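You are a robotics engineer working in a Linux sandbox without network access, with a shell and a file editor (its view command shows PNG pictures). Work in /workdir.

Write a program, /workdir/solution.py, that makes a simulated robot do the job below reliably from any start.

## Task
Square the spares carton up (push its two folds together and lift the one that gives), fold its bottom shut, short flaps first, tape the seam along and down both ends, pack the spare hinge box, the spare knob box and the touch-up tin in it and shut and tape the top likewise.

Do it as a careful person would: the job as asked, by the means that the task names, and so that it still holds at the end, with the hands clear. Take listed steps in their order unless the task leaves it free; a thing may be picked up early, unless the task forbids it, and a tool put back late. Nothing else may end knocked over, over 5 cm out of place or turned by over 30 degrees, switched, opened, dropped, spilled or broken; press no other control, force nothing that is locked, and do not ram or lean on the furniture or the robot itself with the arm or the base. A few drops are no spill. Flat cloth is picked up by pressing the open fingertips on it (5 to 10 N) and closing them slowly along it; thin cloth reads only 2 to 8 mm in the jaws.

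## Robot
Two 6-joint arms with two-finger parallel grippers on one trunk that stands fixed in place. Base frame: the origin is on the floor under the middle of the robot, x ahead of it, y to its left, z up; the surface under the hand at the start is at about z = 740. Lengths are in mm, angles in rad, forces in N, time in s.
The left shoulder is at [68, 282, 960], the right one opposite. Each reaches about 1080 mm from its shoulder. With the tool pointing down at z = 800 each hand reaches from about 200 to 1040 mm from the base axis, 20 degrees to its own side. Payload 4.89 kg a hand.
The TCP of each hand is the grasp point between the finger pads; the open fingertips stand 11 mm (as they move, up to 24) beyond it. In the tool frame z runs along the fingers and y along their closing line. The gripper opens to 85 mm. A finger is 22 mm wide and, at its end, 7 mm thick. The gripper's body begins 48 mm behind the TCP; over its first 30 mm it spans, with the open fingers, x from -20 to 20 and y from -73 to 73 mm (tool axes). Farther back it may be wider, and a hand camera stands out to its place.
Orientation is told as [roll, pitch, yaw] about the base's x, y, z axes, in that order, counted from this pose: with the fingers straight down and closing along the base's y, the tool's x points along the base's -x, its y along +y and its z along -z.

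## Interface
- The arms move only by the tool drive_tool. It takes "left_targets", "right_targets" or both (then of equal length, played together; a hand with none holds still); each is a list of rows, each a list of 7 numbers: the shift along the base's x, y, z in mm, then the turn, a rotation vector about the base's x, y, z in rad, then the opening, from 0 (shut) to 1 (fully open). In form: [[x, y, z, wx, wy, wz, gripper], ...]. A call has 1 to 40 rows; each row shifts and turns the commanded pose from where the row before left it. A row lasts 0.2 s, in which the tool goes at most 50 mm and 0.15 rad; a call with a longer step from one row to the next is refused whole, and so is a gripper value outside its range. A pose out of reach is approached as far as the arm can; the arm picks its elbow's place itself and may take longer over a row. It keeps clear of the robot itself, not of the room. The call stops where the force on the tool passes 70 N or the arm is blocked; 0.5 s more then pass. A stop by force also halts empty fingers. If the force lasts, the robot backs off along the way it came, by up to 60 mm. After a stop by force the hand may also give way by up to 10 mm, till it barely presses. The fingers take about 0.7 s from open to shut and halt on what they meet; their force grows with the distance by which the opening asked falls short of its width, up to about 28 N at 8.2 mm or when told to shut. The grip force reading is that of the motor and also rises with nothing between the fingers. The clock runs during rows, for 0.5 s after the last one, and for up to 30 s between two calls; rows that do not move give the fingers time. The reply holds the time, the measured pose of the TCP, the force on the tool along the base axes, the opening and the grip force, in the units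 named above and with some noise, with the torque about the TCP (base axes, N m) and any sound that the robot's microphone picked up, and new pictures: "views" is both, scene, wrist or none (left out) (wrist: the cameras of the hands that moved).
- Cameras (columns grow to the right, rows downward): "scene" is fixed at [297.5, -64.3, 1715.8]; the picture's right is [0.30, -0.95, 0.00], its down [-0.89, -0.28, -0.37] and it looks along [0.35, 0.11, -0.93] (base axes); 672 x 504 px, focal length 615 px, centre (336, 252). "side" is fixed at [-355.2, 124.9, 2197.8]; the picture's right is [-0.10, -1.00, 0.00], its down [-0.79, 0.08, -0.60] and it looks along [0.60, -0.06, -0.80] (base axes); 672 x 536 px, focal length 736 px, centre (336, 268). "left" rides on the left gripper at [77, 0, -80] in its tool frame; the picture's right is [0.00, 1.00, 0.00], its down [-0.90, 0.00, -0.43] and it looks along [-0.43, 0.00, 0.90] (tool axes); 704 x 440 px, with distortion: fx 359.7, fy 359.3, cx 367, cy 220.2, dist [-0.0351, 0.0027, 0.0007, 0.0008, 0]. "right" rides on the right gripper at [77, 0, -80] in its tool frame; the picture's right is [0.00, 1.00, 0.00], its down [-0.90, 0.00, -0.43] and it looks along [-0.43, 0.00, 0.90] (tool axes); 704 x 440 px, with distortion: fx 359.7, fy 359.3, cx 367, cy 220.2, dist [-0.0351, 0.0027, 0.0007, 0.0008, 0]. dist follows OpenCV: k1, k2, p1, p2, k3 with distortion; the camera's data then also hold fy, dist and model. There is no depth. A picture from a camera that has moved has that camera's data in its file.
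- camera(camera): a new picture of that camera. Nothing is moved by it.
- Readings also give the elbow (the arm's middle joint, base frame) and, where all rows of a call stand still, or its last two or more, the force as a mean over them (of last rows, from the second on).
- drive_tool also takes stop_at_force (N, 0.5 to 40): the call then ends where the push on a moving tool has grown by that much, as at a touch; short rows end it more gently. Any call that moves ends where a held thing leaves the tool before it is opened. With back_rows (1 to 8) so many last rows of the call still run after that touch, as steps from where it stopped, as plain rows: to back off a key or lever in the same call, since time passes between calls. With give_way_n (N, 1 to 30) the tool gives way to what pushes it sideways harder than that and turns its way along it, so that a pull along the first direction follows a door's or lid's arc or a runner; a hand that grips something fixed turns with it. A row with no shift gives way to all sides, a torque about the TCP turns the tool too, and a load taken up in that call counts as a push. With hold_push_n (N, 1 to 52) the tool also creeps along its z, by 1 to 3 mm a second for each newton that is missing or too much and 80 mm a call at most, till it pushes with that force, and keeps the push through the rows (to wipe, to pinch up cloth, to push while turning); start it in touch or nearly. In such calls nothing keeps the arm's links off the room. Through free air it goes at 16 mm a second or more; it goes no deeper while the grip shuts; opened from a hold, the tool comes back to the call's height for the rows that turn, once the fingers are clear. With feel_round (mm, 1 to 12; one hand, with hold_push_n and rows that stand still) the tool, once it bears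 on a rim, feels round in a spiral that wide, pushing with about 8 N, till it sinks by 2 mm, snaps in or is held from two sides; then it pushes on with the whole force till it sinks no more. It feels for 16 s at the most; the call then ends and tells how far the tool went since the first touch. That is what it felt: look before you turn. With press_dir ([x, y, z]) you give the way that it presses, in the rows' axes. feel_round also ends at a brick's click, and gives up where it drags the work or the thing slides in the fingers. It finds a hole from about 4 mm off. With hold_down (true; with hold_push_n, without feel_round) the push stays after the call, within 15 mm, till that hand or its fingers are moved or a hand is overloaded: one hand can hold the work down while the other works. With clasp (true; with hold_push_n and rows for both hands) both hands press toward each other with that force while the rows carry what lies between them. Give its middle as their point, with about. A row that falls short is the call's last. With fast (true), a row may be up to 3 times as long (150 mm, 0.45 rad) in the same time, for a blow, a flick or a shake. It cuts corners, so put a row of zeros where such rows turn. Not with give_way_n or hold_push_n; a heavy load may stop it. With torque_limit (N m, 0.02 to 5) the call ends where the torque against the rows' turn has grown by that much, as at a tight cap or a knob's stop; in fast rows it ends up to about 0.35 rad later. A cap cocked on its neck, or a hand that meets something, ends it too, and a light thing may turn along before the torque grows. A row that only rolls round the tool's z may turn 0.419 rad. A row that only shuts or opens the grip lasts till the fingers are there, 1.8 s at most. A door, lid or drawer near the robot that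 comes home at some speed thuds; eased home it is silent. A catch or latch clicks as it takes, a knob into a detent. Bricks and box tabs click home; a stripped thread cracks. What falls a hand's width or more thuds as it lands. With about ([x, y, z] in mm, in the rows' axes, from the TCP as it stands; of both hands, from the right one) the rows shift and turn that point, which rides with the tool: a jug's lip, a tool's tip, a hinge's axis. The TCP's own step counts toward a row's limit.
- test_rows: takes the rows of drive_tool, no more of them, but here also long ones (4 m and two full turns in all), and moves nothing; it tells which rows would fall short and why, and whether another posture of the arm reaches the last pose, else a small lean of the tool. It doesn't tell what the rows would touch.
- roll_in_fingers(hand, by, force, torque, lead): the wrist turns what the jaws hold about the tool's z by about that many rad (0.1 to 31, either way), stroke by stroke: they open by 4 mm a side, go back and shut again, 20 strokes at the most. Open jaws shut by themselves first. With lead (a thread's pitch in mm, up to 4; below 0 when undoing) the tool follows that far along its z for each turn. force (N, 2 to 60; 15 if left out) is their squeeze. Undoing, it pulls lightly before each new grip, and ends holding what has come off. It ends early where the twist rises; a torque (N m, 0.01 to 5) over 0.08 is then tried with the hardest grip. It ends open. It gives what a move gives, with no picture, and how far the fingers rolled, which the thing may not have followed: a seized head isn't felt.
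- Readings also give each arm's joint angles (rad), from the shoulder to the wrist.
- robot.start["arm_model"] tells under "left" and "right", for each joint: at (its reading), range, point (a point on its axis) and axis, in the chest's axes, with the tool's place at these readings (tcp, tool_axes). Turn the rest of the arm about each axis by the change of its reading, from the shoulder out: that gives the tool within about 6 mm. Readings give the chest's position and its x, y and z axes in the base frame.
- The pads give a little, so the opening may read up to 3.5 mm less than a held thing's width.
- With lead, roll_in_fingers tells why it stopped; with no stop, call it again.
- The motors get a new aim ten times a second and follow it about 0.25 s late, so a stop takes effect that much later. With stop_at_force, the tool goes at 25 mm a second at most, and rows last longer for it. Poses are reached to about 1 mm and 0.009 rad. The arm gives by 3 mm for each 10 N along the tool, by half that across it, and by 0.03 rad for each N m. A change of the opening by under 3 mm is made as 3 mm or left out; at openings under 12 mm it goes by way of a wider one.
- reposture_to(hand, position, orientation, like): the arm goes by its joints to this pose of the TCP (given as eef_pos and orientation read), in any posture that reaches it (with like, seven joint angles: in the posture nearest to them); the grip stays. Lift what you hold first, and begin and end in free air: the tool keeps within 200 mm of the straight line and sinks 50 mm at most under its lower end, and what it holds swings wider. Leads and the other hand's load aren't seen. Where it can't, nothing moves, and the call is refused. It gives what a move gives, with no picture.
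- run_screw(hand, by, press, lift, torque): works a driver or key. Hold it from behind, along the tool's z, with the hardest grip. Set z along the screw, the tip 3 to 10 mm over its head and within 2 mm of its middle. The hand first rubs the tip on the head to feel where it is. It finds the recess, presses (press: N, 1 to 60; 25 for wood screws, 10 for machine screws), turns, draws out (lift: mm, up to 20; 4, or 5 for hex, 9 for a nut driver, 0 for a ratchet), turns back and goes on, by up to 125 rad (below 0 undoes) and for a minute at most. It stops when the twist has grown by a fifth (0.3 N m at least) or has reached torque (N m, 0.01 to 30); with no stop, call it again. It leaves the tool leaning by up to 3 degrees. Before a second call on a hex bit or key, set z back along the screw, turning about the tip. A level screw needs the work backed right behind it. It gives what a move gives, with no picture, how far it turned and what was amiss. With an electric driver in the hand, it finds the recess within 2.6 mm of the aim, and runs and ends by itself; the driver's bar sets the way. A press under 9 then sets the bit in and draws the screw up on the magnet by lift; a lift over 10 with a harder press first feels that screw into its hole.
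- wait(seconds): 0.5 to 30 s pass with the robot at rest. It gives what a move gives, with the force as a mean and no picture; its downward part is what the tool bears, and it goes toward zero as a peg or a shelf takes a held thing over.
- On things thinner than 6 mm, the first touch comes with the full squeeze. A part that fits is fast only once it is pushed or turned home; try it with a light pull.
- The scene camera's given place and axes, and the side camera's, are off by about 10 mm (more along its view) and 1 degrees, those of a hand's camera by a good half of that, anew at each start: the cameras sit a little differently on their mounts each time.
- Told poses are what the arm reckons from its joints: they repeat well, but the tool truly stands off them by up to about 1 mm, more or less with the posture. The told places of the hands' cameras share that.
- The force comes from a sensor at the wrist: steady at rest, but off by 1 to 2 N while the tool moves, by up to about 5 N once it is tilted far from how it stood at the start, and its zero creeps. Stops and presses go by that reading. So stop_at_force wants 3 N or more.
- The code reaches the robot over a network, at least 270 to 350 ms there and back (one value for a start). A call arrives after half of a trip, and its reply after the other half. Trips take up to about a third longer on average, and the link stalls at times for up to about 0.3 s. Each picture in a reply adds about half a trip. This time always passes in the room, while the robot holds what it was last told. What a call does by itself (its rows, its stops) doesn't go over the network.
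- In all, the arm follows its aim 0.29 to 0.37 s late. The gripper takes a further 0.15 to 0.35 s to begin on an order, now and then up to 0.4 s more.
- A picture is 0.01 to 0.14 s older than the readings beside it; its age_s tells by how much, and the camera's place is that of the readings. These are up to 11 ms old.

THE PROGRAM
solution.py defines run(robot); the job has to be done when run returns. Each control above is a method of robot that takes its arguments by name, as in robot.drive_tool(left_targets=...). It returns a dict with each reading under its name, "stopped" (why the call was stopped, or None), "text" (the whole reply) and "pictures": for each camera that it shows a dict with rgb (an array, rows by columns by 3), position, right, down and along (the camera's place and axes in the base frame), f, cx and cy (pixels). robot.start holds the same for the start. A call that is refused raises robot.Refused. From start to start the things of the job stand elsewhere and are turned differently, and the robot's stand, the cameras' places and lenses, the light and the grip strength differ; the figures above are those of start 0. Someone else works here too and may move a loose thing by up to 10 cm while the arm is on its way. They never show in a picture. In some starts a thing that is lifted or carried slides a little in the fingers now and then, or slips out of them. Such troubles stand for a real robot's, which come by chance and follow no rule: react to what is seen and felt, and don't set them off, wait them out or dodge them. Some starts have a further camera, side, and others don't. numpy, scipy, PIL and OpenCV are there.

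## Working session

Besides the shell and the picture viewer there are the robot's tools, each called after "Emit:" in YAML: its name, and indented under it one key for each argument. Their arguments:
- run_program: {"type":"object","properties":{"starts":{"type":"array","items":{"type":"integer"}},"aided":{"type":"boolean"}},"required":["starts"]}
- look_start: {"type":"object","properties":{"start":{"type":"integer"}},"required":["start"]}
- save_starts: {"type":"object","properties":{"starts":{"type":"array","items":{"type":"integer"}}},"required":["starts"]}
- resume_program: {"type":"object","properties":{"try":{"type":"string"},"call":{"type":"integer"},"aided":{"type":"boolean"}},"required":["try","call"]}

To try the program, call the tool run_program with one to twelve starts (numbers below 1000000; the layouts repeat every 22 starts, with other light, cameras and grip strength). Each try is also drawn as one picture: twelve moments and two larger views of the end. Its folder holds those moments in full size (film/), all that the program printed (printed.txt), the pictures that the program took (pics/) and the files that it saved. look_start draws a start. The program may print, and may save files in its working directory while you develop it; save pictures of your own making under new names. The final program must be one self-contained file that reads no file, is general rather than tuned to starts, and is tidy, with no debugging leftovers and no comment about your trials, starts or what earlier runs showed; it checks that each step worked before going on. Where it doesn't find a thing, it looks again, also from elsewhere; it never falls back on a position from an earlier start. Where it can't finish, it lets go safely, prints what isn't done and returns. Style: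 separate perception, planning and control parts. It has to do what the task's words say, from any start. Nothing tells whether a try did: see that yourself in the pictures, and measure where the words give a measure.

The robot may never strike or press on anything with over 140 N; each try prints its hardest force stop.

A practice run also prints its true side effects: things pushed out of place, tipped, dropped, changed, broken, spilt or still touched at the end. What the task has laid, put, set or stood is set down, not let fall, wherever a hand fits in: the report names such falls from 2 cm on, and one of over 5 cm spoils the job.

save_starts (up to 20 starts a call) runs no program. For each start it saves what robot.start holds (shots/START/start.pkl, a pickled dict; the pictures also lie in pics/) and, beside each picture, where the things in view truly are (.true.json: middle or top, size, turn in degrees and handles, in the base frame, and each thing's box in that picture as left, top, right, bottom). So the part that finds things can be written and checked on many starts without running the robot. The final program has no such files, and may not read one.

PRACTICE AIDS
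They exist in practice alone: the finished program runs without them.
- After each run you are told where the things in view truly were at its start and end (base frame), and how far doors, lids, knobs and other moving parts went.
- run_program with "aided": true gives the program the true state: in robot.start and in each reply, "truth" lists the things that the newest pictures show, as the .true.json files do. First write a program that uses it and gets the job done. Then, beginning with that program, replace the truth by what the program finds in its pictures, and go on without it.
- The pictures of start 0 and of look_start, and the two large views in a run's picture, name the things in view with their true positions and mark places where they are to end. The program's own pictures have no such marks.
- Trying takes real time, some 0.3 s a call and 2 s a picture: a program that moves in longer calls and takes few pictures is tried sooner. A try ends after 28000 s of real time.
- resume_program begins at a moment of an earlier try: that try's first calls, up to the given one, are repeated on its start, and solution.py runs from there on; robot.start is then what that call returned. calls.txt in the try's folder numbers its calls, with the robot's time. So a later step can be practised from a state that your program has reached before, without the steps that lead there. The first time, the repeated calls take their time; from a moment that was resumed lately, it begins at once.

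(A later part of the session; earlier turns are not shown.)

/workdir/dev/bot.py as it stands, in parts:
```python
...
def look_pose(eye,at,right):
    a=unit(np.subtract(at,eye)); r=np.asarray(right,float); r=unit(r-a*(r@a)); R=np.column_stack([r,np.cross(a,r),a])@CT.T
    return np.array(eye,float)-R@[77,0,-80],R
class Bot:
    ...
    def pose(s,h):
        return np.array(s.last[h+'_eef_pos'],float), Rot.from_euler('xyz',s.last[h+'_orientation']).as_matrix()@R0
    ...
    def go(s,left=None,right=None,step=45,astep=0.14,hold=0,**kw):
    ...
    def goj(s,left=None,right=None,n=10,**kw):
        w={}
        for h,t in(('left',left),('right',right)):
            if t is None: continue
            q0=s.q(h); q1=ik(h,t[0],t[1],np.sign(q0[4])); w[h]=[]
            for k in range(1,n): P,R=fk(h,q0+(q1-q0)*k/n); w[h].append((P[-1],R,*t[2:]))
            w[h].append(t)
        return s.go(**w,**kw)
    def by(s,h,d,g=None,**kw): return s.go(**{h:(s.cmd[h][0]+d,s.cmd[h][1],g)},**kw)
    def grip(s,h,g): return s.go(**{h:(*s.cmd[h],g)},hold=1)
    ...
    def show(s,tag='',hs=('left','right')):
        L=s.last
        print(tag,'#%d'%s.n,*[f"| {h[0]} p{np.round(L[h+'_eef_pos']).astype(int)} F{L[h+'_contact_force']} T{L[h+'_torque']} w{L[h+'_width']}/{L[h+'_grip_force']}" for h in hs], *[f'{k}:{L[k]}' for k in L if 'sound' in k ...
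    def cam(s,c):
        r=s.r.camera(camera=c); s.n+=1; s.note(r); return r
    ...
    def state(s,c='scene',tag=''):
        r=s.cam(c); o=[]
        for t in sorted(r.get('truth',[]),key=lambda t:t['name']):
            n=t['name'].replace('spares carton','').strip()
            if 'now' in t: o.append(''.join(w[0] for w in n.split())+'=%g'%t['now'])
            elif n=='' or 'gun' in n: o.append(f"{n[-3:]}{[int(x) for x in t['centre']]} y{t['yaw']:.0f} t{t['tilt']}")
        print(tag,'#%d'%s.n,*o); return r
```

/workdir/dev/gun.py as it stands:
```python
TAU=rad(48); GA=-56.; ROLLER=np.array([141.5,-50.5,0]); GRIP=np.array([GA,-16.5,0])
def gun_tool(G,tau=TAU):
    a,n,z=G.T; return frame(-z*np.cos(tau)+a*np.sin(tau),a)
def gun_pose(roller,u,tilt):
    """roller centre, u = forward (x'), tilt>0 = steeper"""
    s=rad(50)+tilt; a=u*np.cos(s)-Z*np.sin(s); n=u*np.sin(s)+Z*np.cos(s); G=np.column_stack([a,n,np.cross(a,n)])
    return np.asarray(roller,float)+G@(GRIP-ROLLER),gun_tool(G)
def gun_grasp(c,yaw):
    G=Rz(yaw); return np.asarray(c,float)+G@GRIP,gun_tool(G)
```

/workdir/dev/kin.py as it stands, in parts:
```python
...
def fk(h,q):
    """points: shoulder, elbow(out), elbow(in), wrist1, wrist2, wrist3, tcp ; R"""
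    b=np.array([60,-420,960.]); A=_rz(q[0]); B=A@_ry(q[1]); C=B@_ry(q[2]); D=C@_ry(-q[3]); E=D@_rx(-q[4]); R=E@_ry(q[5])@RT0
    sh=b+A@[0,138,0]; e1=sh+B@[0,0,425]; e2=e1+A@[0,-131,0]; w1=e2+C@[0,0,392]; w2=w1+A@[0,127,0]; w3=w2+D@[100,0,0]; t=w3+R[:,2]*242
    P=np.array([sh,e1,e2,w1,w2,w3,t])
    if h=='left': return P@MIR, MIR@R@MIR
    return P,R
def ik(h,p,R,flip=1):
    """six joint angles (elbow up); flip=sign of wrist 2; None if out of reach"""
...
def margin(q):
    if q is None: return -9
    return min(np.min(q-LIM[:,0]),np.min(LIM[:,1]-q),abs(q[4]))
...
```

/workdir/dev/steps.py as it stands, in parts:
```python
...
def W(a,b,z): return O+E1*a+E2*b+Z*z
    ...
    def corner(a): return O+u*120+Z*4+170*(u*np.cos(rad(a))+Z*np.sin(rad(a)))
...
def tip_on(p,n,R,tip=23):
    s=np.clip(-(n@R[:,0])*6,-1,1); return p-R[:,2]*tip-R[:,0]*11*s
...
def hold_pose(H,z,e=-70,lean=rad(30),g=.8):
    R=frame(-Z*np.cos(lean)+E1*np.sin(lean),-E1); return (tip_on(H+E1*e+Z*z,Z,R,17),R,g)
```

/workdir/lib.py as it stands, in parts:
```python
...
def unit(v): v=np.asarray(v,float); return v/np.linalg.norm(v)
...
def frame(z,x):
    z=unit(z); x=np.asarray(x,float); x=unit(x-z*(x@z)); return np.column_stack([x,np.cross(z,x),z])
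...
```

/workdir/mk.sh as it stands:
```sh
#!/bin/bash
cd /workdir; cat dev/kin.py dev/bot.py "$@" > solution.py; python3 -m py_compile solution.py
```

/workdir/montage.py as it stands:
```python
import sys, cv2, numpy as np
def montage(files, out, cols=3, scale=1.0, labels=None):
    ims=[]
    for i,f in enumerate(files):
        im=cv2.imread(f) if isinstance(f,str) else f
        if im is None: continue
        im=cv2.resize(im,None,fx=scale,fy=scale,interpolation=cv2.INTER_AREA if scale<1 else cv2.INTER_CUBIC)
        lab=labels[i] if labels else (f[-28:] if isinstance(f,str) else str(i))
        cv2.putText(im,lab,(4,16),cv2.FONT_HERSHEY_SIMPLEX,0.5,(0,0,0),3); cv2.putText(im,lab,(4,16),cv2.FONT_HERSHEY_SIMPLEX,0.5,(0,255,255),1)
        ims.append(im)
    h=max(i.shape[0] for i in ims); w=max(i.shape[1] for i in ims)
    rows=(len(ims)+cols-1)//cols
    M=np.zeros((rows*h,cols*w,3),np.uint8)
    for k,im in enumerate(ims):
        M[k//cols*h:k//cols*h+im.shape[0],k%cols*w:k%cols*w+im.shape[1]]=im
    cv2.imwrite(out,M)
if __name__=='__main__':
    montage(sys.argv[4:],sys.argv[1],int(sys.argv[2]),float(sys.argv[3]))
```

Emit:
resume_program:
  try: "020_start0"
  call: 69
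  aided: true

```text
start 0: the program ran to its end; ended at 201 s after 33 calls; force stops 0; side effects: spares carton back bottom is still touched; spares carton front bottom is still touched; picture: runs/022_start0/film.png
truly, at the start (base frame, mm): spares carton middle [661.0, -25.0, 742.0], turned -45.0 degrees; spare hinge box middle [373.0, 82.0, 760.0], turned -129.0 degrees; spares carton inside top [630.0, -56.0, 828.0], turned -45.0 degrees; spare knob box middle [511.0, 282.0, 760.0], turned -81.0 degrees; touch-up tin middle [511.0, 137.0, 761.0], turned 68.0 degrees; spares carton back bottom flap middle [715.0, -211.0, 752.0], turned to 0.0 degrees (shut 90.0, open 0.0); spares carton back wall middle [781.0, -145.0, 752.0], turned to 178.0 degrees (shut 90.0, open 0.0); spares carton front bottom flap middle [595.0, -91.0, 742.0], turned to 0.0 degrees (shut 90.0, open 0.0); spares carton left bottom flap middle [573.0, -64.0, 749.0], turned to 0.0 degrees (shut 90.0, open 0.0); spares carton back top flap middle [848.0, -79.0, 752.0], turned to 0.0 degrees (shut 90.0, open 0.0); spares carton left wall middle [636.0, 0.0, 749.0], turned to 2.0 degrees (shut 90.0, open 0.0); red tape gun middle [976.0, -327.0, 769.0], turned 55.0 degrees; spares carton front top flap middle [727.0, 42.0, 742.0], turned to 0.0 degrees (shut 90.0, open 0.0); spares carton left top flap middle [700.0, 64.0, 749.0], turned to 0.0 degrees (shut 90.0, open 0.0)
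truly, at the end (base frame, mm): spares carton middle [452.0, 1.0, 877.0], turned -90.0 degrees; spare hinge box middle [668.0, 382.0, 760.0], turned -45.0 degrees; spares carton inside top [539.0, 1.0, 921.0], turned -90.0 degrees; spare knob box middle [794.0, 509.0, 760.0], turned -45.0 degrees; spares carton left bottom flap middle [538.0, 79.0, 919.0], turned to 95.0 degrees (shut 90.0, open 0.0); spares carton front bottom flap middle [495.0, 1.0, 932.0], turned to 83.5 degrees (shut 90.0, open 0.0); spares carton back bottom flap middle [583.0, -1.0, 933.0], turned to 82.7 degrees (shut 90.0, open 0.0); spares carton left wall middle [539.0, 122.0, 876.0], turned to 89.0 degrees (shut 90.0, open 0.0); spares carton back wall middle [626.0, -1.0, 877.0], turned to 91.0 degrees (shut 90.0, open 0.0); spares carton right bottom flap middle [540.0, -79.0, 919.0], turned to 95.9 degrees (shut 90.0, open 0.0); spares carton left top flap middle [539.0, 122.0, 787.0], turned to -0.0 degrees (shut 90.0, open 0.0); spares carton right wall middle [539.0, -122.0, 877.0], turned to 89.0 degrees (shut 90.0, open 0.0); spares carton back top flap middle [625.0, -1.0, 783.0], turned to 1.2 degrees (shut 90.0, open 0.0); spares carton front top flap middle [453.0, 1.0, 783.0], turned to 0.8 degrees (shut 90.0, open 0.0); spares carton right top flap middle [539.0, -122.0, 787.0], turned to -0.0 degrees (shut 90.0, open 0.0); carton leaflet middle [925.0, 119.0, 873.0], turned -45.0 degrees
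truly, parts that move: spares carton back bottom flap turns from 90 (shut) to 0 (open) degrees: 0 at the start, 0 to 83.2 on the way, 82.7 at the end; spares carton back wall turns from 90 (shut) to 0 (open) degrees: 178 at the start, 90.6 to 178 on the way, 91 at the end; spares carton front bottom flap turns from 90 (shut) to 0 (open) degrees: 0 at the start, 0 to 83.5 on the way, 83.5 at the end; spares carton left bottom flap turns from 90 (shut) to 0 (open) degrees: 0 at the start, 0 to 162.6 on the way, 95 at the end; spares carton back top flap turns from 90 (shut) to 0 (open) degrees: 0 at the start, 0 to 1.2 on the way, 1.2 at the end; spares carton left wall turns from 90 (shut) to 0 (open) degrees: 2 at the start, 2 to 89.4 on the way, 89 at the end; spares carton front top flap turns from 90 (shut) to 0 (open) degrees: 0 at the start, 0 to 1 on the way, 0.8 at the end; spares carton left top flap turns from 90 (shut) to 0 (open) degrees: 0 at the start, 0 to 0 on the way, -0 at the end
160 #2 | l p[539  88 897] F[-0.2, -3.3, 0.7] T[-0.03, -0.01, 0.03] w51.6/0.1 | r p[538 -90 897] F[0.6, 3.6, 1.3] T[-0.05, 0.08, -0.01] w50.9/0.0
 #3 [452, 0, 876] y-89 t90 bbf=0 btf=0.7 bw=91.5 fbf=0 ftf=1 lbf=154.2 ltf=-0 lw=88.5 rbf=156.3 rtf=-0 rw=88.5
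168 #4 | l p[539  94 894] F[-0.9, -3.4, 0.2] T[-0.05, -0.11, 0.04] w51.6/0.0 | r p[539 -96 894] F[0.5, 3.8, -0.2] T[-0.01, 0.03, -0.04] w50.9/0.1
 #5 [452, 0, 877] y-89 t90 bbf=0 btf=0.7 bw=91.5 fbf=0 ftf=1 lbf=162.6 ltf=-0 lw=88.5 rbf=164 rtf=-0 rw=88.5
 #7 [452, 0, 876] y-89 t90 bbf=0 btf=0.7 bw=91.7 fbf=0 ftf=1 lbf=95 ltf=-0 lw=88.3 rbf=96 rtf=-0 rw=88.3
[0.74 0.11 2.   2.44 1.86 0.69] [ 0.38  0.85  0.7   1.14  1.42 -2.79]
10 #12 | l p[445  -1 991] F[-5.6, 0.6, 1.3] T[-0.05, 0.0, 0.08] w85.2/0.2 | r p[633  -1 991] F[5.6, 0.8, -0.7] T[-0.15, 0.08, 0.06] w84.7/0.4
 #13 [452, 1, 877] y-90 t90 bbf=8.8 btf=0.7 bw=90.6 fbf=8.9 ftf=0.9 lbf=95 ltf=-0 lw=89.4 rbf=95.9 rtf=-0 rw=89.4
30 #14 | l p[464  -1 985] F[-8.5, 0.3, 1.3] T[-0.06, -0.01, 0.06] w85.2/0.1 | r p[615  -2 986] F[8.4, 0.4, -0.7] T[-0.11, 0.09, 0.04] w85.2/0.9
 #15 [452, 1, 876] y-90 t90 bbf=27.2 btf=0.7 bw=90.8 fbf=28.2 ftf=0.9 lbf=95 ltf=-0 lw=89.2 rbf=95.9 rtf=-0 rw=89.2
60 #16 | l p[492  -2 969] F[-6.2, 0.7, 3.2] T[-0.06, -0.11, -0.01] w85.2/0.1 | r p[587  -1 969] F[6.7, 1.1, 2.9] T[-0.13, 0.15, 0.07] w85.2/1.3
 #17 [452, 1, 876] y-90 t90 bbf=56.9 btf=0.8 bw=90.8 fbf=57.4 ftf=1 lbf=95 ltf=-0 lw=89.2 rbf=95.9 rtf=-0 rw=89.2
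88 #18 | l p[517  -2 950] F[-4.3, -0.3, 5.7] T[-0.05, 0.04, -0.01] w85.2/0.5 | r p[561  -1 950] F[4.0, 1.6, 4.7] T[-0.11, 0.03, 0.08] w85.2/1.1
 #19 [452, 1, 876] y-90 t90 bbf=83.1 btf=1.1 bw=90.9 fbf=82.9 ftf=1 lbf=95 ltf=-0 lw=89.1 rbf=95.9 rtf=-0 rw=89.1
 #25 [452, 1, 876] y-90 t90 bbf=44 btf=1 bw=90.9 fbf=43.9 ftf=1 lbf=95 ltf=-0 lw=89.1 rbf=95.9 rtf=-0 rw=89.1
10 #29 | l p[540  68 962] F[1.3, -0.8, 10.1] T[0.13, 0.12, 0.01] w69.6/2.6 | r p[ 612 -201 1045] F[0.1, 1.0, -0.2] T[-0.14, 0.02, 0.06] w84.7/0.0
 #30 [452, 1, 876] y-90 t90 bbf=74.6 bw=91 fbf=75.1 ftf=0.8 lbf=95 ltf=-0 lw=89 rbf=95.9 rtf=-0 rw=89
2 #31 | l p[540  68 954] F[0.8, -3.7, 11.4] T[0.11, 0.13, -0.06] w70.1/2.3 | r p[ 612 -201 1045] F[0.4, 1.4, -0.3] T[-0.21, 0.07, 0.09] w84.7/0.1
 #32 [452, 1, 877] y-90 t90 bbf=82.6 bw=91 fbf=83.4 ftf=0.8 lbf=95 ltf=-0 lw=89 rbf=95.9 rtf=-0 rw=89
```

```bash
cd /workdir; tail -4 runs/022_start0/calls.txt; cat dev/e7.py; cat > /tmp/t.py <<'E'
exec(open('/workdir/dev/kin.py').read()); exec(open('/workdir/dev/gun.py').read()); exec(open('/workdir/dev/steps.py').read())
p,R=gun_grasp([976,-327,769],rad(55)); print('grasp',ik('right',p,R))
for u in (E1,-E1):
  for e,z,t in ((135,140,90),(135,140,60),(135,140,30),(130,200,45),(100,203,0),(0,203,0),(-120,203,0),(-135,150,-30),(-135,150,-50),(-135,150,0),(-170,200,40),(-170,200,80)):
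    p,R=gun_pose(O+u*e+Z*z,u,rad(t)); q=ik('right',p,R); print(u,e,z,t,p,q,round(margin(q),2), fk('right',q)[0][5] if q is not None else '')
E
python3 /tmp/t.py
```

```text
99 198.2 s camera
100 200.2 s drive_tool
101 200.6 s camera
102 201.0 s camera
def run(robot):
    b=Bot(robot); c=b.T['c']; C=np.array([*c['centre'][:2],740.]); u=Rz(rad(c['yaw']))@X; v=np.cross(Z,u)
    P,R=gun_grasp([976,-327,769.],rad(55))
    b.go(right=[(P+Z*150-X*120,R,0.6),(P-R[:,2]*70,R)],views='wrist'); print(b.q('right'))
    b.go(right=(P,R),step=20); b.grip('right',0); b.show('grip')
    b.go(right=(P+Z*120,R),step=15,hold=3,views='wrist'); b.show('lift'); b.state()
    r0=C+u*250+Z*26
    b.go(right=(P+Z*240-X*150,R),step=30); b.state(); b.goj(right=gun_pose(r0+Z*80,u,rad(15)),step=30,astep=.1,hold=3); print(b.q('right')); b.show('up'); b.state()
    Rl=frame(-Z+u*.6,u); b.go(left=(C-u*110+Z*45,Rl,1.)); b.by('left',-Z*30,stop_at_force=5,step=4); b.by('left',-Z*3,hold=2); b.show('hold'); b.cam('left')
    b.go(right=gun_pose(r0+Z*12,u,rad(15)),hold=3); b.show('over')
    b.by('right',-Z*25,stop_at_force=4,step=2); b.show('touch',['right']); print(b.last['text'][:300])
    b.by('right',-Z*1.5,hold=3); b.show('press',['right'])
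    for k in range(6):
        b.by('right',-u*20,step=5,hold=1); b.show('pull',['right']); b.cam('left') if k%2 else 0
    b.state(); b.cam('side')
    b.by('right',Z*30,step=5,hold=2); b.show('lift',['right']); b.state()
grasp [-0.31  1.14  1.09  2.55  0.78  2.01]
[-0. -1. -0.] 135 140 90 [ 539.91 -309.07  980.91] [-0.52  0.03  2.6   3.19  0.6   0.14] 0.26 [ 377.98 -446.84 1096.5 ]
[-0. -1. -0.] 135 140 60 [ 539.91 -235.42 1053.96] [-0.03 -0.19  2.37  2.93  1.29  0.21] 0.49 [ 377.98 -296.93 1222.96]
[-0. -1. -0.] 135 140 30 [ 539.91 -135.11 1080.4 ] [0.48 0.01 2.06 2.7  2.01 0.27] 0.8 [ 377.98 -103.88 1257.51]
[-0. -1. -0.] 130 200 45 [ 539.91 -182.01 1133.79] [ 0.26 -0.19  2.1   2.64  1.68  0.25] 0.76 [ 377.98 -197.68 1312.94]
[-0. -1. -0.] 100 203 0 [ 539.91   -0.02 1116.15] [0.82 0.33 1.57 2.09 2.52 0.44] 0.44 [ 377.98  115.58 1253.91]
[-0. -1. -0.] 0 203 0 [ 539.91   99.98 1116.15] [0.92 0.53 1.24 1.82 2.54 0.61] 0.43 [ 377.98  215.58 1253.91]
[-0. -1. -0.] -120 203 0 [ 539.91  219.98 1116.15] [1.01 0.84 0.68 1.44 2.53 0.77] 0.43 [ 377.98  335.58 1253.91]
[-0. -1. -0.] -135 150 -30 [539.91 308.04 989.5 ] None -9 
[-0. -1. -0.] -135 150 -50 [539.91 331.58 924.  ] None -9 
[-0. -1. -0.] -135 150 0 [ 539.91  234.98 1063.15] [1.02 0.89 0.72 1.51 2.53 0.79] 0.43 [ 377.98  350.58 1200.91]
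[-0. -1. -0.] -170 200 40 [ 539.91  135.08 1137.5 ] [0.84 0.38 1.42 2.34 2.09 0.69] 0.87 [ 377.98  135.08 1317.34]
[-0. -1. -0.] -170 200 80 [ 539.91   16.08 1069.44] [0.49 0.18 2.1  3.23 1.46 0.82] 0.77 [ 377.98  -99.52 1207.21]
[0. 1. 0.] 135 140 90 [539.91 307.22 980.91] None -9 
[0. 1. 0.] 135 140 60 [ 539.91  233.57 1053.96] None -9 
[0. 1. 0.] 135 140 30 [ 539.91  133.26 1080.4 ] [ 0.52  1.07  0.1   0.56  1.11 -2.84] 0.06 [ 701.84  102.03 1257.51]
[0. 1. 0.] 130 200 45 [ 539.91  180.16 1133.79] None -9 
[0. 1. 0.] 100 203 0 [ 539.91   -1.83 1116.15] [0.25 0.58 0.98 0.81 0.89 2.84] 0.22 [ 701.84 -117.43 1253.91]
[0. 1. 0.] 0 203 0 [ 539.91 -101.83 1116.15] [0.11 0.49 1.1  0.77 0.99 2.71] 0.34 [ 701.84 -217.43 1253.91]
[0. 1. 0.] -120 203 0 [ 539.91 -221.83 1116.15] [-0.08  0.43  1.17  0.71  1.13  2.57] 0.48 [ 701.84 -337.43 1253.91]
[0. 1. 0.] -135 150 -30 [ 539.91 -309.88  989.5 ] [-0.3   0.61  1.38  0.72  1.08  1.95] 1.08 [ 701.84 -478.88 1051.01]
[0. 1. 0.] -135 150 -50 [ 539.91 -333.42  924.  ] [-0.35  0.83  1.35  0.61  1.09  1.57] 1.09 [ 701.84 -513.26  924.  ]
[0. 1. 0.] -135 150 0 [ 539.91 -236.83 1063.15] [-0.1   0.44  1.29  0.84  1.15  2.56] 0.5 [ 701.84 -352.43 1200.91]
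[0. 1. 0.] -170 200 40 [ 539.91 -136.92 1137.5 ] [ 0.22  0.56  0.84  0.69  1.42 -2.97] 0.08 [ 701.84 -136.92 1317.34]
[0. 1. 0.] -170 200 80 [ 539.91  -17.93 1069.44] None -9 
```

```bash
cd /workdir && cat > dev/e15.py <<'E'
def run(robot):
    b=Bot(robot); H=W(0,-1,187); b.g['left']=.8; b.cmd['left']=hold_pose(H,2)
    b.go(left=hold_pose(H,-6,lean=rad(45)),step=3,astep=.05,hold=2); b.show('hold',['left'])
    P,R=gun_grasp([976,-327,769.],rad(55))
    b.go(right=(W(330,60,330),frame(-Z,-X),.6)); b.goj(right=(P+Z*150-X*120,R,0.6)); b.go(right=(P-R[:,2]*70,R))
    b.go(right=(P,R),step=20); b.grip('right',0); b.show('grip',['right'])
    b.go(right=[(P+Z*120,R),(P+Z*240-X*150-Y*60,R)],step=20)
    def G(e,z,t): return gun_pose(W(e,-1,z),E1,rad(t))
    b.goj(right=G(200,200,70),step=30,astep=.1); b.go(right=G(150,135,70),hold=3); b.show('near'); b.state(); b.cam('side')
    b.by('right',-E1*25,stop_at_force=4,step=2); b.show('touch'); print(b.last['text'][:300]); print('roller e', 150-(G(150,135,70)[0]-b.pose('right')[0])@E1)
    b.by('right',-E1*2,hold=3); b.show('press'); b.cam('right')
    b.by('right',Z*20,step=4,hold=2); b.show('up'); b.by('right',Z*20,step=4,hold=2); b.show('up'); r=b.state(); b.cam('side'); b.cam('right')
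    print([t['name'] for t in r['truth']])
E
./mk.sh dev/gun.py dev/steps.py dev/e15.py
```

```text
(no output)
```

Emit:
resume_program:
  try: "022_start0"
  call: 100
  aided: true

```text
start 0: the program ran to its end; ended at 246 s after 19 calls; force stops 0; side effects: spares carton back bottom is still touched; spares carton front bottom is still touched; sp gun is still touched; picture: runs/023_start0/film.png
truly, at the start (base frame, mm): spares carton middle [661.0, -25.0, 742.0], turned -45.0 degrees; spare hinge box middle [373.0, 82.0, 760.0], turned -129.0 degrees; spares carton inside top [630.0, -56.0, 828.0], turned -45.0 degrees; spare knob box middle [511.0, 282.0, 760.0], turned -81.0 degrees; touch-up tin middle [511.0, 137.0, 761.0], turned 68.0 degrees; spares carton back bottom flap middle [715.0, -211.0, 752.0], turned to 0.0 degrees (shut 90.0, open 0.0); spares carton back wall middle [781.0, -145.0, 752.0], turned to 178.0 degrees (shut 90.0, open 0.0); spares carton front bottom flap middle [595.0, -91.0, 742.0], turned to 0.0 degrees (shut 90.0, open 0.0); spares carton left bottom flap middle [573.0, -64.0, 749.0], turned to 0.0 degrees (shut 90.0, open 0.0); spares carton back top flap middle [848.0, -79.0, 752.0], turned to 0.0 degrees (shut 90.0, open 0.0); spares carton left wall middle [636.0, 0.0, 749.0], turned to 2.0 degrees (shut 90.0, open 0.0); red tape gun middle [976.0, -327.0, 769.0], turned 55.0 degrees; spares carton front top flap middle [727.0, 42.0, 742.0], turned to 0.0 degrees (shut 90.0, open 0.0); spares carton left top flap middle [700.0, 64.0, 749.0], turned to 0.0 degrees (shut 90.0, open 0.0)
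truly, at the end (base frame, mm): spares carton middle [455.0, 2.0, 876.0], turned -89.0 degrees; spares carton inside top [541.0, 3.0, 921.0], turned -89.0 degrees; spare knob box middle [794.0, 509.0, 760.0], turned -45.0 degrees; spares carton left bottom flap middle [539.0, 80.0, 919.0], turned to 95.0 degrees (shut 90.0, open 0.0); red tape gun middle [540.0, -247.0, 1013.0], turned 90.0 degrees; spares carton front bottom flap middle [498.0, 3.0, 928.0], turned to 88.2 degrees (shut 90.0, open 0.0); spares carton left wall middle [539.0, 123.0, 876.0], turned to 88.3 degrees (shut 90.0, open 0.0); spares carton back bottom flap middle [585.0, -1.0, 929.0], turned to 88.0 degrees (shut 90.0, open 0.0); spares carton back wall middle [628.0, 0.0, 876.0], turned to 91.7 degrees (shut 90.0, open 0.0); spares carton right bottom flap middle [544.0, -78.0, 919.0], turned to 95.8 degrees (shut 90.0, open 0.0); spares carton left top flap middle [539.0, 123.0, 787.0], turned to -0.0 degrees (shut 90.0, open 0.0); spares carton front top flap middle [455.0, 2.0, 783.0], turned to 0.5 degrees (shut 90.0, open 0.0); spares carton right wall middle [544.0, -121.0, 876.0], turned to 88.3 degrees (shut 90.0, open 0.0); spares carton right top flap middle [544.0, -121.0, 787.0], turned to -0.0 degrees (shut 90.0, open 0.0); carton leaflet middle [925.0, 119.0, 873.0], turned -45.0 degrees
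truly, parts that move: spares carton back bottom flap turns from 90 (shut) to 0 (open) degrees: 0 at the start, 0 to 90.5 on the way, 88 at the end; spares carton back wall turns from 90 (shut) to 0 (open) degrees: 178 at the start, 90.6 to 178 on the way, 91.7 at the end; spares carton front bottom flap turns from 90 (shut) to 0 (open) degrees: 0 at the start, 0 to 90.5 on the way, 88.2 at the end; spares carton left bottom flap turns from 90 (shut) to 0 (open) degrees: 0 at the start, 0 to 162.6 on the way, 95 at the end; spares carton back top flap turns from 90 (shut) to 0 (open) degrees: 0 at the start, 0 to 1.5 on the way, 1.5 at the end; spares carton left wall turns from 90 (shut) to 0 (open) degrees: 2 at the start, 2 to 89.4 on the way, 88.3 at the end; spares carton front top flap turns from 90 (shut) to 0 (open) degrees: 0 at the start, 0 to 1 on the way, 0.5 at the end; spares carton left top flap turns from 90 (shut) to 0 (open) degrees: 0 at the start, 0 to 0 on the way, -0 at the end
hold #1 | l p[540  73 946] F[0.7, -4.8, 14.6] T[0.09, 0.22, -0.06] w70.1/1.4
grip #6 | r p[ 957 -381  769] F[-1.8, -1.2, 3.4] T[-0.22, 0.3, 0.02] w23.3/27.0
near #9 | l p[540  73 946] F[0.9, -3.8, 13.7] T[0.02, 0.09, -0.07] w70.1/2.3 | r p[ 539 -278 1029] F[-0.4, -1.0, -1.7] T[-0.09, 0.21, 0.08] w23.3/27.4
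 #10 gun[539, -266, 973] y90 t90 [454, 1, 876] y-89 t90 bbf=90.5 btf=1.5 bw=91.5 fbf=90.4 ftf=0.5 lbf=95 ltf=-0 lw=88.5 rbf=95.8 rw=88.5
STOP stopped in row 13 (right hand): the force on the tool changed by as much as was asked; the commanded pose now lies on the row's line, as far along as the tool got
touch #12 | l p[540  73 949] F[0.2, -1.7, 7.0] T[0.08, 0.07, -0.04] w69.6/0.1 | r p[ 539 -259 1030] F[-0.2, -1.7, -2.5] T[-0.3, 0.17, 0.03] w22.8/27.4
time_s: 237.0
left_eef_pos: [540.1, 73.4, 948.6]
left_orientation: [0.016, -0.792, -1.585]
left_contact_force: [0.2, -1.7, 7.0]
left_torque: [0.08, 0.07, -0.04]
left_width: 69.6
left_grip_force: 0.1
left_joint angles: [0.082, 0.241, 0.0, 2.065, 2.398, 0.782, -1.457]
left_elbow: [161.1, 405.0, 1373.2
roller e 129.98125471707795
press #13 | l p[540  74 949] F[0.4, -0.1, 7.1] T[0.11, 0.07, -0.04] w69.6/0.3 | r p[ 539 -258 1030] F[-0.6, -4.6, -2.3] T[-0.65, 0.11, 0.0] w23.3/27.4
up #15 | l p[540  74 949] F[0.7, 0.2, 7.3] T[0.15, 0.1, -0.09] w70.1/0.8 | r p[ 539 -258 1049] F[-0.7, -3.7, -2.8] T[-0.65, 0.12, -0.05] w23.3/27.3 heard:rip
up #16 | l p[540  74 949] F[0.4, 0.3, 7.3] T[0.13, 0.07, -0.07] w70.1/0.9 | r p[ 540 -258 1069] F[-0.6, -3.7, -2.7] T[-0.6, 0.16, 0.0] w23.3/27.5
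 #17 gun[540, -247, 1013] y90 t90 [455, 2, 876] y-89 t90 bbf=88 bw=91.7 fbf=88.2 ftf=0.5 lbf=95 ltf=-0 lw=88.3 rbf=95.8 rtf=-0 rw=88.3
['spares carton', 'spares carton inside', 'spare knob box', 'spares carton left bottom flap', 'red tape gun', 'spares carton front bottom flap', 'spares carton left wall', 'spares carton back bottom flap', 'spares carton back wall', 'spares carton right bottom flap', 'spares carton left top flap', 'spares carton front top flap', 'spares carton right wall', 'spares carton right top flap', 'carton leaflet']
```

```bash
cd /workdir && tail -5 runs/023_start0/calls.txt; python3 montage.py v/a.png 2 1.0 $(ls runs/023_start0/pics/*side.png | tail -1) $(ls runs/023_start0/pics/*scene.png | tail -1) $(ls runs/023_start0/pics/*right.png | tail -2)
```

```text
115 241.7 s drive_tool
116 244.1 s drive_tool
117 244.4 s camera
118 244.9 s camera
119 245.4 s camera
```

View /workdir/v/a.png

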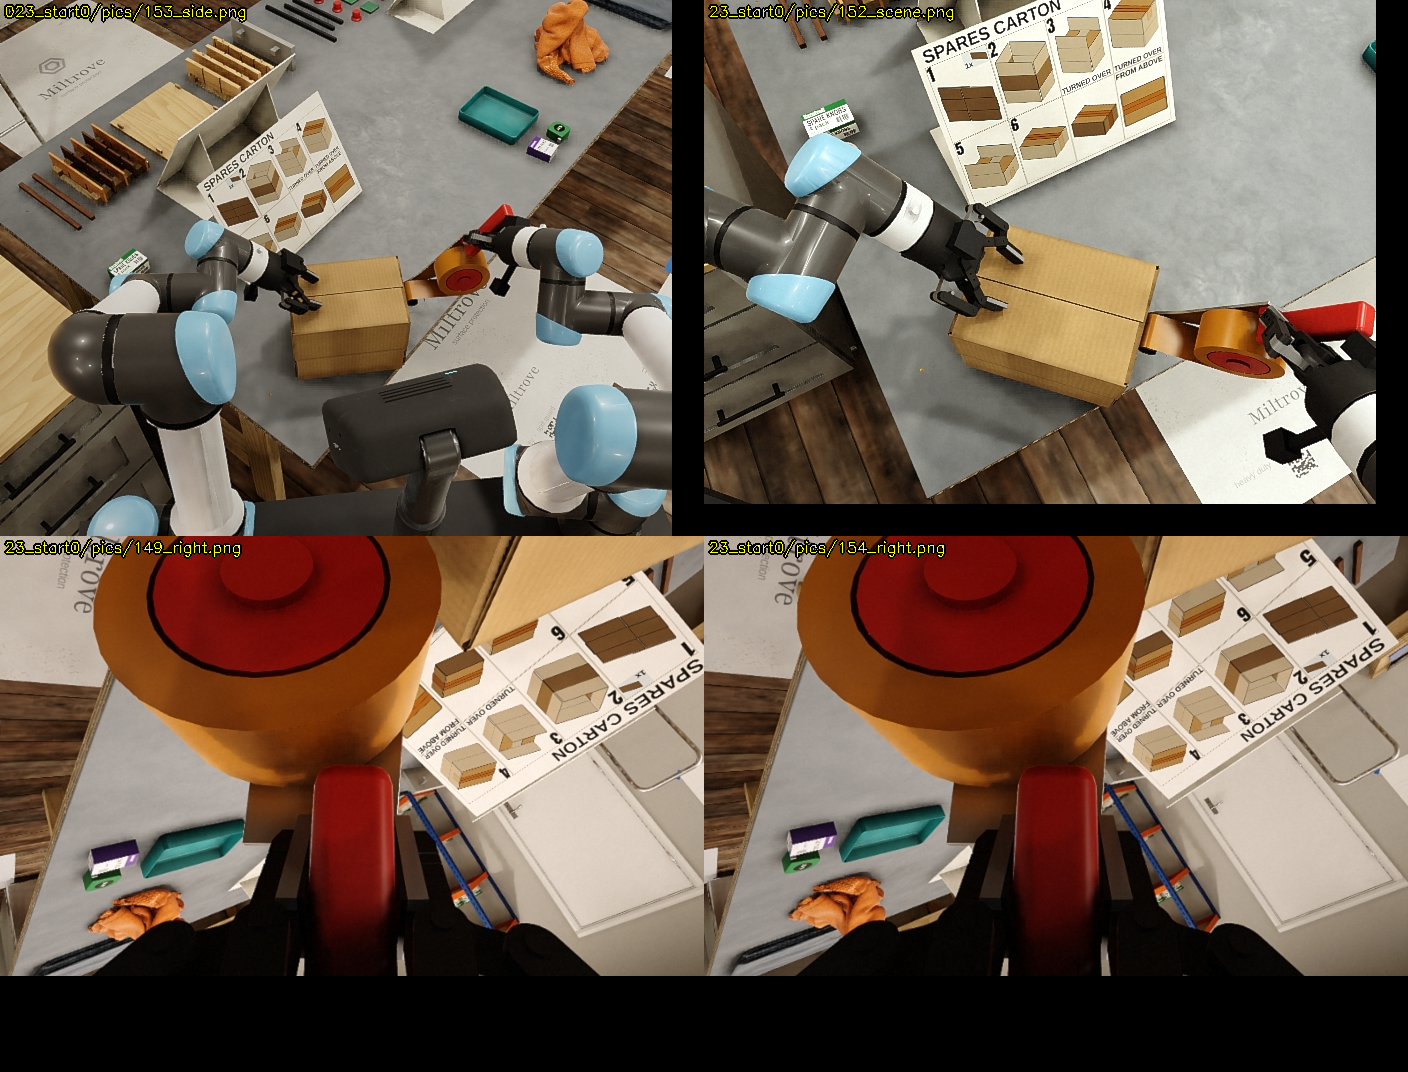

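```bash
cd /workdir
cat > dev/col.py <<'E'
def segd(A,B):
    """min distance between capsule sets A,B: arrays (n,7) p,q,r"""
    A=np.asarray(A,float); B=np.asarray(B,float); t=np.linspace(0,1,14)[None,:,None]
    P=A[:,None,:3]*(1-t)+A[:,None,3:6]*t; P=P[:,:,None,:]; a=B[None,None,:,:3]; d=B[None,None,:,3:6]-a
    k=np.clip(((P-a)*d).sum(-1)/np.maximum((d*d).sum(-1),1e-9),0,1)[...,None]
    D=np.linalg.norm(P-a-k*d,axis=-1).min(1)-A[:,6,None]-B[None,:,6]; i=np.unravel_index(D.argmin(),D.shape); return D[i],i
NAMES=['shoulder','upper','elbow','fore','w1','w2','w3','body','link','cam','fing']
def caps(h,p,R,g=1):
    q=ik(h,p,R)
    if q is None: return None
    P,_=fk(h,q); sh,e1,e2,w1,w2,w3,t=P; x,y,z=R.T; b=np.array([60,420 if h=='left' else -420,960.])
    C=[(b,sh,65),(sh,e1,60),(e1,e2,60),(e2,w1,45),(w1-unit(w2-w1)*10,w2,50),(w2-unit(w3-w2)*15,w3,48),(w3-z*15,t-z*140,46),(t-z*140,t-z*95,44),(t-z*50-y*50,t-z*50+y*50,24),(t-z*85+x*40,t-z*85+x*80,26),(t-y*(42*g),t+y*42*g,13)]
    return np.array([[*a,*b_,r] for a,b_,r in C])
def gun_caps(p,R):
    # gun frame from the tool pose
    z=R[:,2]; x=R[:,0]; a=z*np.sin(TAU)+x*np.cos(TAU); zg=-z*np.cos(TAU)+x*np.sin(TAU); n=np.cross(zg,a); o=p-a*GA+n*16.5
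    C=[(o-a*140-n*16.5,o-a*30-n*16.5,20),(o+a*33+n*7.5,o+a*33+n*7.5,62),(o+a*141-n*50-zg*15,o+a*141-n*50+zg*15,16),(o+a*60-n*30-zg*25,o+a*130-n*35-zg*25,14)]
    return np.array([[*a_,*b_,r] for a_,b_,r in C])
def room(corner,ls=181,lt=340):
    S=lambda s,t,z:np.array([corner[0],corner[1],740.])+U*s+V*t+Z*z
    C=[(S(ls,lt+96*k,265*k),S(700,lt+96*k,265*k),3) for k in np.linspace(0,1,12)]
    cab=[(S(-110-k*40,415,160),S(-110-k*40,1000,160),3) for k in range(10)]+[(S(-110,415+k*40,160),S(-600,415+k*40,160),3) for k in range(3)]
    body=[((0,0,900),(20,0,1450),50),((60,-80,1480),(60,80,1480),75),((60,-420,850),(60,420,850),55)]
    f=lambda C:np.array([[*a,*b,r] for a,b,r in C]); return {'leaflet':f(C),'cabinet':f(cab),'trunk':f(body)}
def check(L,Rr,rm,gun=False):
    """-> list of (clearance, what)"""
    o=[]; c={}
    for h,w in(('left',L),('right',Rr)):
        if w is None: continue
        q=ik(h,w[0],w[1]); m=margin(q); o.append((m*150 if q is not None else -999,h+' joint'+(' %s'%np.round(q,2) if q is not None else '')))
        if q is None: continue
        c[h]=caps(h,w[0],w[1])
        for k,B in rm.items():
            d,i=segd(c[h][3:],B); o.append((d,f'{h} {NAMES[i[0]+3]}-{k}'))
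    if len(c)==2:
        d,i=segd(c['left'],c['right']); o.append((d,f'L {NAMES[i[0]]}-R {NAMES[i[1]]}'))
    if gun:
        G=gun_caps(Rr[0],Rr[1]); o.append((segd(G,rm['leaflet'])[0],'gun-leaflet'))
        if 'left' in c: d,i=segd(c['left'],G); o.append((d,f'L {NAMES[i[0]]}-gun{i[1]}'))
    return sorted(o)
E
cat > /tmp/t.py <<'E'
for f in 'kin gun steps col'.split(): exec(open(f'/workdir/dev/{f}.py').read())
rm=room(CORNER)
def G(e,z,t): return gun_pose(W(e,-1,z),E1,rad(t))
def far(az,el,e1=0):
    d=(E2*np.cos(rad(az))-E1*np.sin(rad(az)))*np.cos(rad(el))+Z*np.sin(rad(el)); R=frame(-d,Z); return (tip_on(W(e1,62,190),Z,R,20),R)
for az,el,e1 in((0,45,0),(0,30,0),(0,60,0),(-30,45,0),(30,45,0),(0,30,50),(180,20,0)):
    print(az,el,e1)
    for g in ((60,198,45),(-120,198,0),(-130,145,-10),(-130,145,20)): print('   ',g,[(round(a),b) for a,b in check(far(az,el,e1),G(*g),rm,True)[:2]])
E
python3 /tmp/t.py
```

```text
0 45 0
    (60, 198, 45) [(29, 'L fing-gun3'), (80, 'left joint [0.37 1.   0.57 0.82 1.31 0.27]')]
    (-120, 198, 0) [(-69, 'L fore-R body'), (-22, 'L fore-gun0')]
    (-130, 145, -10) [(-104, 'L elbow-R w1'), (51, 'right joint [1.05 1.11 0.38 1.16 2.61 0.88]')]
    (-130, 145, 20) [(-67, 'L upper-R w1'), (-20, 'L fore-gun0')]
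0 30 0
    (60, 198, 45) [(-999, 'left joint'), (128, 'right joint [ 0.43 -0.08  2.01  2.64  1.79  0.38]')]
    (-120, 198, 0) [(-999, 'left joint'), (65, 'right joint [1.01 0.84 0.69 1.45 2.53 0.78]')]
    (-130, 145, -10) [(-999, 'left joint'), (51, 'right joint [1.05 1.11 0.38 1.16 2.61 0.88]')]
    (-130, 145, 20) [(-999, 'left joint'), (96, 'right joint [0.93 0.57 1.24 2.09 2.33 0.68]')]
0 60 0
    (60, 198, 45) [(25, 'L fing-gun2'), (65, 'L cam-R fing')]
    (-120, 198, 0) [(-98, 'L elbow-R w2'), (17, 'L fore-gun0')]
    (-130, 145, -10) [(-34, 'L elbow-R w2'), (51, 'right joint [1.05 1.11 0.38 1.16 2.61 0.88]')]
    (-130, 145, 20) [(-48, 'L upper-R w1'), (7, 'L fore-gun0')]
-30 45 0
    (60, 198, 45) [(12, 'L fing-gun2'), (14, 'left joint [ 0.48  1.22  0.13  0.56  1.6  -0.03]')]
    (-120, 198, 0) [(-69, 'L elbow-R cam'), (-23, 'L fore-gun1')]
    (-130, 145, -10) [(-41, 'L upper-R fore'), (14, 'left joint [ 0.48  1.22  0.13  0.56  1.6  -0.03]')]
    (-130, 145, 20) [(-63, 'L fore-R body'), (-44, 'L fore-gun0')]
30 45 0
    (60, 198, 45) [(50, 'L fing-gun2'), (84, 'L cam-R fing')]
    (-120, 198, 0) [(-100, 'L elbow-R w2'), (-20, 'L fore-gun0')]
    (-130, 145, -10) [(-31, 'L elbow-R w2'), (49, 'L link-gun1')]
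    (-130, 145, 20) [(-54, 'L upper-R w2'), (5, 'L link-gun1')]
0 30 50
    (60, 198, 45) [(-999, 'left joint'), (128, 'right joint [ 0.43 -0.08  2.01  2.64  1.79  0.38]')]
    (-120, 198, 0) [(-999, 'left joint'), (65, 'right joint [1.01 0.84 0.69 1.45 2.53 0.78]')]
    (-130, 145, -10) [(-999, 'left joint'), (51, 'right joint [1.05 1.11 0.38 1.16 2.61 0.88]')]
    (-130, 145, 20) [(-999, 'left joint'), (96, 'right joint [0.93 0.57 1.24 2.09 2.33 0.68]')]
180 20 0
    (60, 198, 45) [(-12, 'L link-gun2'), (28, 'left joint [ 0.69  0.7   1.96  3.78  2.21 -2.87]')]
    (-120, 198, 0) [(-53, 'L fore-R w2'), (28, 'left joint [ 0.69  0.7   1.96  3.78  2.21 -2.87]')]
    (-130, 145, -10) [(-11, 'L fore-R fore'), (28, 'left joint [ 0.69  0.7   1.96  3.78  2.21 -2.87]')]
    (-130, 145, 20) [(-31, 'L fore-R w2'), (-10, 'L link-gun1')]
```

```bash
cd /workdir && cat > dev/e16.py <<'E'
def run(robot):
    b=Bot(robot); H=W(0,-1,187); b.g={'left':.8,'right':0}
    def G(e,z,t): return gun_pose(W(e,-1,z),E1,rad(t))
    b.cmd['right']=G(128,175,70)
    b.by('left',-Z*4); 
    b.go(right=[G(128,186,62),G(127,193,55),G(122,197,50),G(112,197.5,45)],step=5,astep=.05,hold=2); b.show('edge'); b.state()
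    b.go(right=[G(60,197.5,45)],step=8,hold=2); b.show('top'); b.state(); b.cam('left')
    p,R=b.cmd['left']; b.go(left=(p+Z*60-E1*40,R)); b.go(left=(p+Z*60-E1*40,R)); b.show('left up'); b.state(); b.cam('left')
    b.goj(left=look_pose([700,560,1150],W(-60,0,150),-X))
    b.go(right=[G(-20,197.5,30)],step=8,astep=.05,hold=2); b.show('top',['right']); b.state(); b.cam('left')
    b.go(right=[G(-100,197.5,0)],step=8,astep=.05,hold=2); b.show('top',['right']); b.state(); b.cam('left'); b.cam('side')
E
./mk.sh dev/gun.py dev/steps.py dev/e16.py
```

```text
(no output)
```

Emit:
resume_program:
  try: "023_start0"
  call: 116
  aided: true

```text
start 0: the program ran to its end; ended at 280 s after 18 calls; force stops 0; side effects: sp gun is still touched; picture: runs/024_start0/film.png
truly, at the start (base frame, mm): spares carton middle [661.0, -25.0, 742.0], turned -45.0 degrees; spare hinge box middle [373.0, 82.0, 760.0], turned -129.0 degrees; spares carton inside top [630.0, -56.0, 828.0], turned -45.0 degrees; spare knob box middle [511.0, 282.0, 760.0], turned -81.0 degrees; touch-up tin middle [511.0, 137.0, 761.0], turned 68.0 degrees; spares carton back bottom flap middle [715.0, -211.0, 752.0], turned to 0.0 degrees (shut 90.0, open 0.0); spares carton back wall middle [781.0, -145.0, 752.0], turned to 178.0 degrees (shut 90.0, open 0.0); spares carton front bottom flap middle [595.0, -91.0, 742.0], turned to 0.0 degrees (shut 90.0, open 0.0); spares carton left bottom flap middle [573.0, -64.0, 749.0], turned to 0.0 degrees (shut 90.0, open 0.0); spares carton back top flap middle [848.0, -79.0, 752.0], turned to 0.0 degrees (shut 90.0, open 0.0); spares carton left wall middle [636.0, 0.0, 749.0], turned to 2.0 degrees (shut 90.0, open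 0.0); red tape gun middle [976.0, -327.0, 769.0], turned 55.0 degrees; spares carton front top flap middle [727.0, 42.0, 742.0], turned to 0.0 degrees (shut 90.0, open 0.0); spares carton left top flap middle [700.0, 64.0, 749.0], turned to 0.0 degrees (shut 90.0, open 0.0)
truly, at the end (base frame, mm): spares carton middle [455.0, 2.0, 876.0], turned -89.0 degrees; spare hinge box middle [668.0, 382.0, 760.0], turned -45.0 degrees; spares carton inside top [541.0, 3.0, 921.0], turned -89.0 degrees; spare knob box middle [794.0, 509.0, 760.0], turned -45.0 degrees; touch-up tin middle [731.0, 446.0, 761.0], turned 69.0 degrees; red tape gun middle [539.0, 151.0, 1081.0], turned -90.0 degrees; spares carton left bottom flap middle [539.0, 80.0, 919.0], turned to 95.0 degrees (shut 90.0, open 0.0); spares carton left wall middle [539.0, 123.0, 876.0], turned to 88.2 degrees (shut 90.0, open 0.0); spares carton front bottom flap middle [498.0, 3.0, 927.0], turned to 90.4 degrees (shut 90.0, open 0.0); spares carton back bottom flap middle [585.0, -1.0, 927.0], turned to 90.4 degrees (shut 90.0, open 0.0); spares carton back wall middle [628.0, 0.0, 876.0], turned to 91.8 degrees (shut 90.0, open 0.0); spares carton left top flap middle [539.0, 123.0, 787.0], turned to -0.0 degrees (shut 90.0, open 0.0); spares carton right bottom flap middle [544.0, -78.0, 919.0], turned to 95.8 degrees (shut 90.0, open 0.0); spares carton front top flap middle [455.0, 2.0, 783.0], turned to 0.5 degrees (shut 90.0, open 0.0); spares carton back top flap middle [627.0, 0.0, 783.0], turned to 1.4 degrees (shut 90.0, open 0.0); spares carton right wall middle [544.0, -121.0, 876.0], turned to 88.2 degrees (shut 90.0, open 0.0)
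truly, parts that move: spares carton back bottom flap turns from 90 (shut) to 0 (open) degrees: 0 at the start, 0 to 90.5 on the way, 90.4 at the end; spares carton back wall turns from 90 (shut) to 0 (open) degrees: 178 at the start, 91 to 178 on the way, 91.8 at the end; spares carton front bottom flap turns from 90 (shut) to 0 (open) degrees: 0 at the start, 0 to 90.5 on the way, 90.4 at the end; spares carton left bottom flap turns from 90 (shut) to 0 (open) degrees: 0 at the start, 0 to 95 on the way, 95 at the end; spares carton back top flap turns from 90 (shut) to 0 (open) degrees: 0 at the start, 0 to 1.6 on the way, 1.4 at the end; spares carton left wall turns from 90 (shut) to 0 (open) degrees: 2 at the start, 2 to 89 on the way, 88.2 at the end; spares carton front top flap turns from 90 (shut) to 0 (open) degrees: 0 at the start, 0 to 0.8 on the way, 0.5 at the end; spares carton left top flap turns from 90 (shut) to 0 (open) degrees: 0 at the start, 0 to 0 on the way, -0 at the end
edge #2 | l p[540  74 946] F[1.0, -1.2, 10.9] T[0.09, 0.12, 0.01] w70.1/1.5 | r p[ 539 -164 1133] F[-0.3, -2.2, 4.2] T[0.37, 0.19, 0.12] w22.8/27.2 heard:rip
 #3 gun[539, -176, 1077] y92 t90 [455, 2, 876] y-89 t90 bbf=90.4 btf=1.6 bw=91.7 fbf=90.4 ftf=0.3 lbf=95 ltf=-0 lw=88.2 rbf=95.8 rw=88.2
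top #4 | l p[540  74 946] F[0.9, -1.0, 10.8] T[0.05, 0.13, 0.0] w70.3/1.7 | r p[ 539 -113 1133] F[-0.5, -2.4, 3.9] T[0.41, 0.19, 0.15] w22.8/27.0 heard:rip
 #5 gun[539, -125, 1077] y92 t90 [455, 2, 876] y-89 t90 bbf=90.4 btf=1.6 bw=91.8 fbf=90.4 ftf=0.3 lbf=95 ltf=-0 lw=88.2 rbf=95.8 rw=88.2
left up #8 | l p[ 540  113 1002] F[1.4, -0.2, 0.2] T[0.04, 0.15, -0.12] w68.4/0.1 | r p[ 539 -113 1133] F[-0.2, -1.4, 3.9] T[0.4, 0.17, 0.07] w22.8/27.4
 #9 gun[539, -124, 1077] y92 t90 [455, 2, 876] y-89 t90 bbf=90.4 btf=1.6 bw=91.8 fbf=90.4 ftf=0.3 lbf=95 ltf=-0 lw=88.2 rbf=95.8 rtf=-0 rw=88.2
top #12 | r p[ 539   20 1139] F[-0.8, -1.7, 4.6] T[0.05, 0.06, 0.06] w22.8/27.5 heard:rip, rip
 #13 gun[539, -7, 1089] y-91 t90 [455, 2, 876] y-89 t90 bbf=90.4 btf=1.5 bw=91.8 fbf=90.4 ftf=0.4 lbf=95 ltf=-0 lw=88.2 rbf=95.8 rw=88.2
top #15 | r p[ 539  200 1110] F[-0.3, -1.1, 1.3] T[-0.13, 0.16, 0.03] w22.8/27.6 heard:rip, rip, rip
 #16 gun[539, 151, 1080] y-90 t90 [455, 2, 876] y-89 t90 bbf=90.4 btf=1.4 bw=91.8 fbf=90.4 ftf=0.5 lbf=95 ltf=-0 lw=88.2 rbf=95.8 rw=88.2
```

```bash
cd /workdir; tail -5 runs/024_start0/calls.txt; python3 montage.py v/a.png 2 1.0 $(ls runs/024_start0/pics/*left.png | tail -3) $(ls runs/024_start0/pics/*scene.png | tail -1)
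```

```text
130 272.2 s camera
131 278.3 s drive_tool
132 278.6 s camera
133 279.1 s camera
134 279.5 s camera
```

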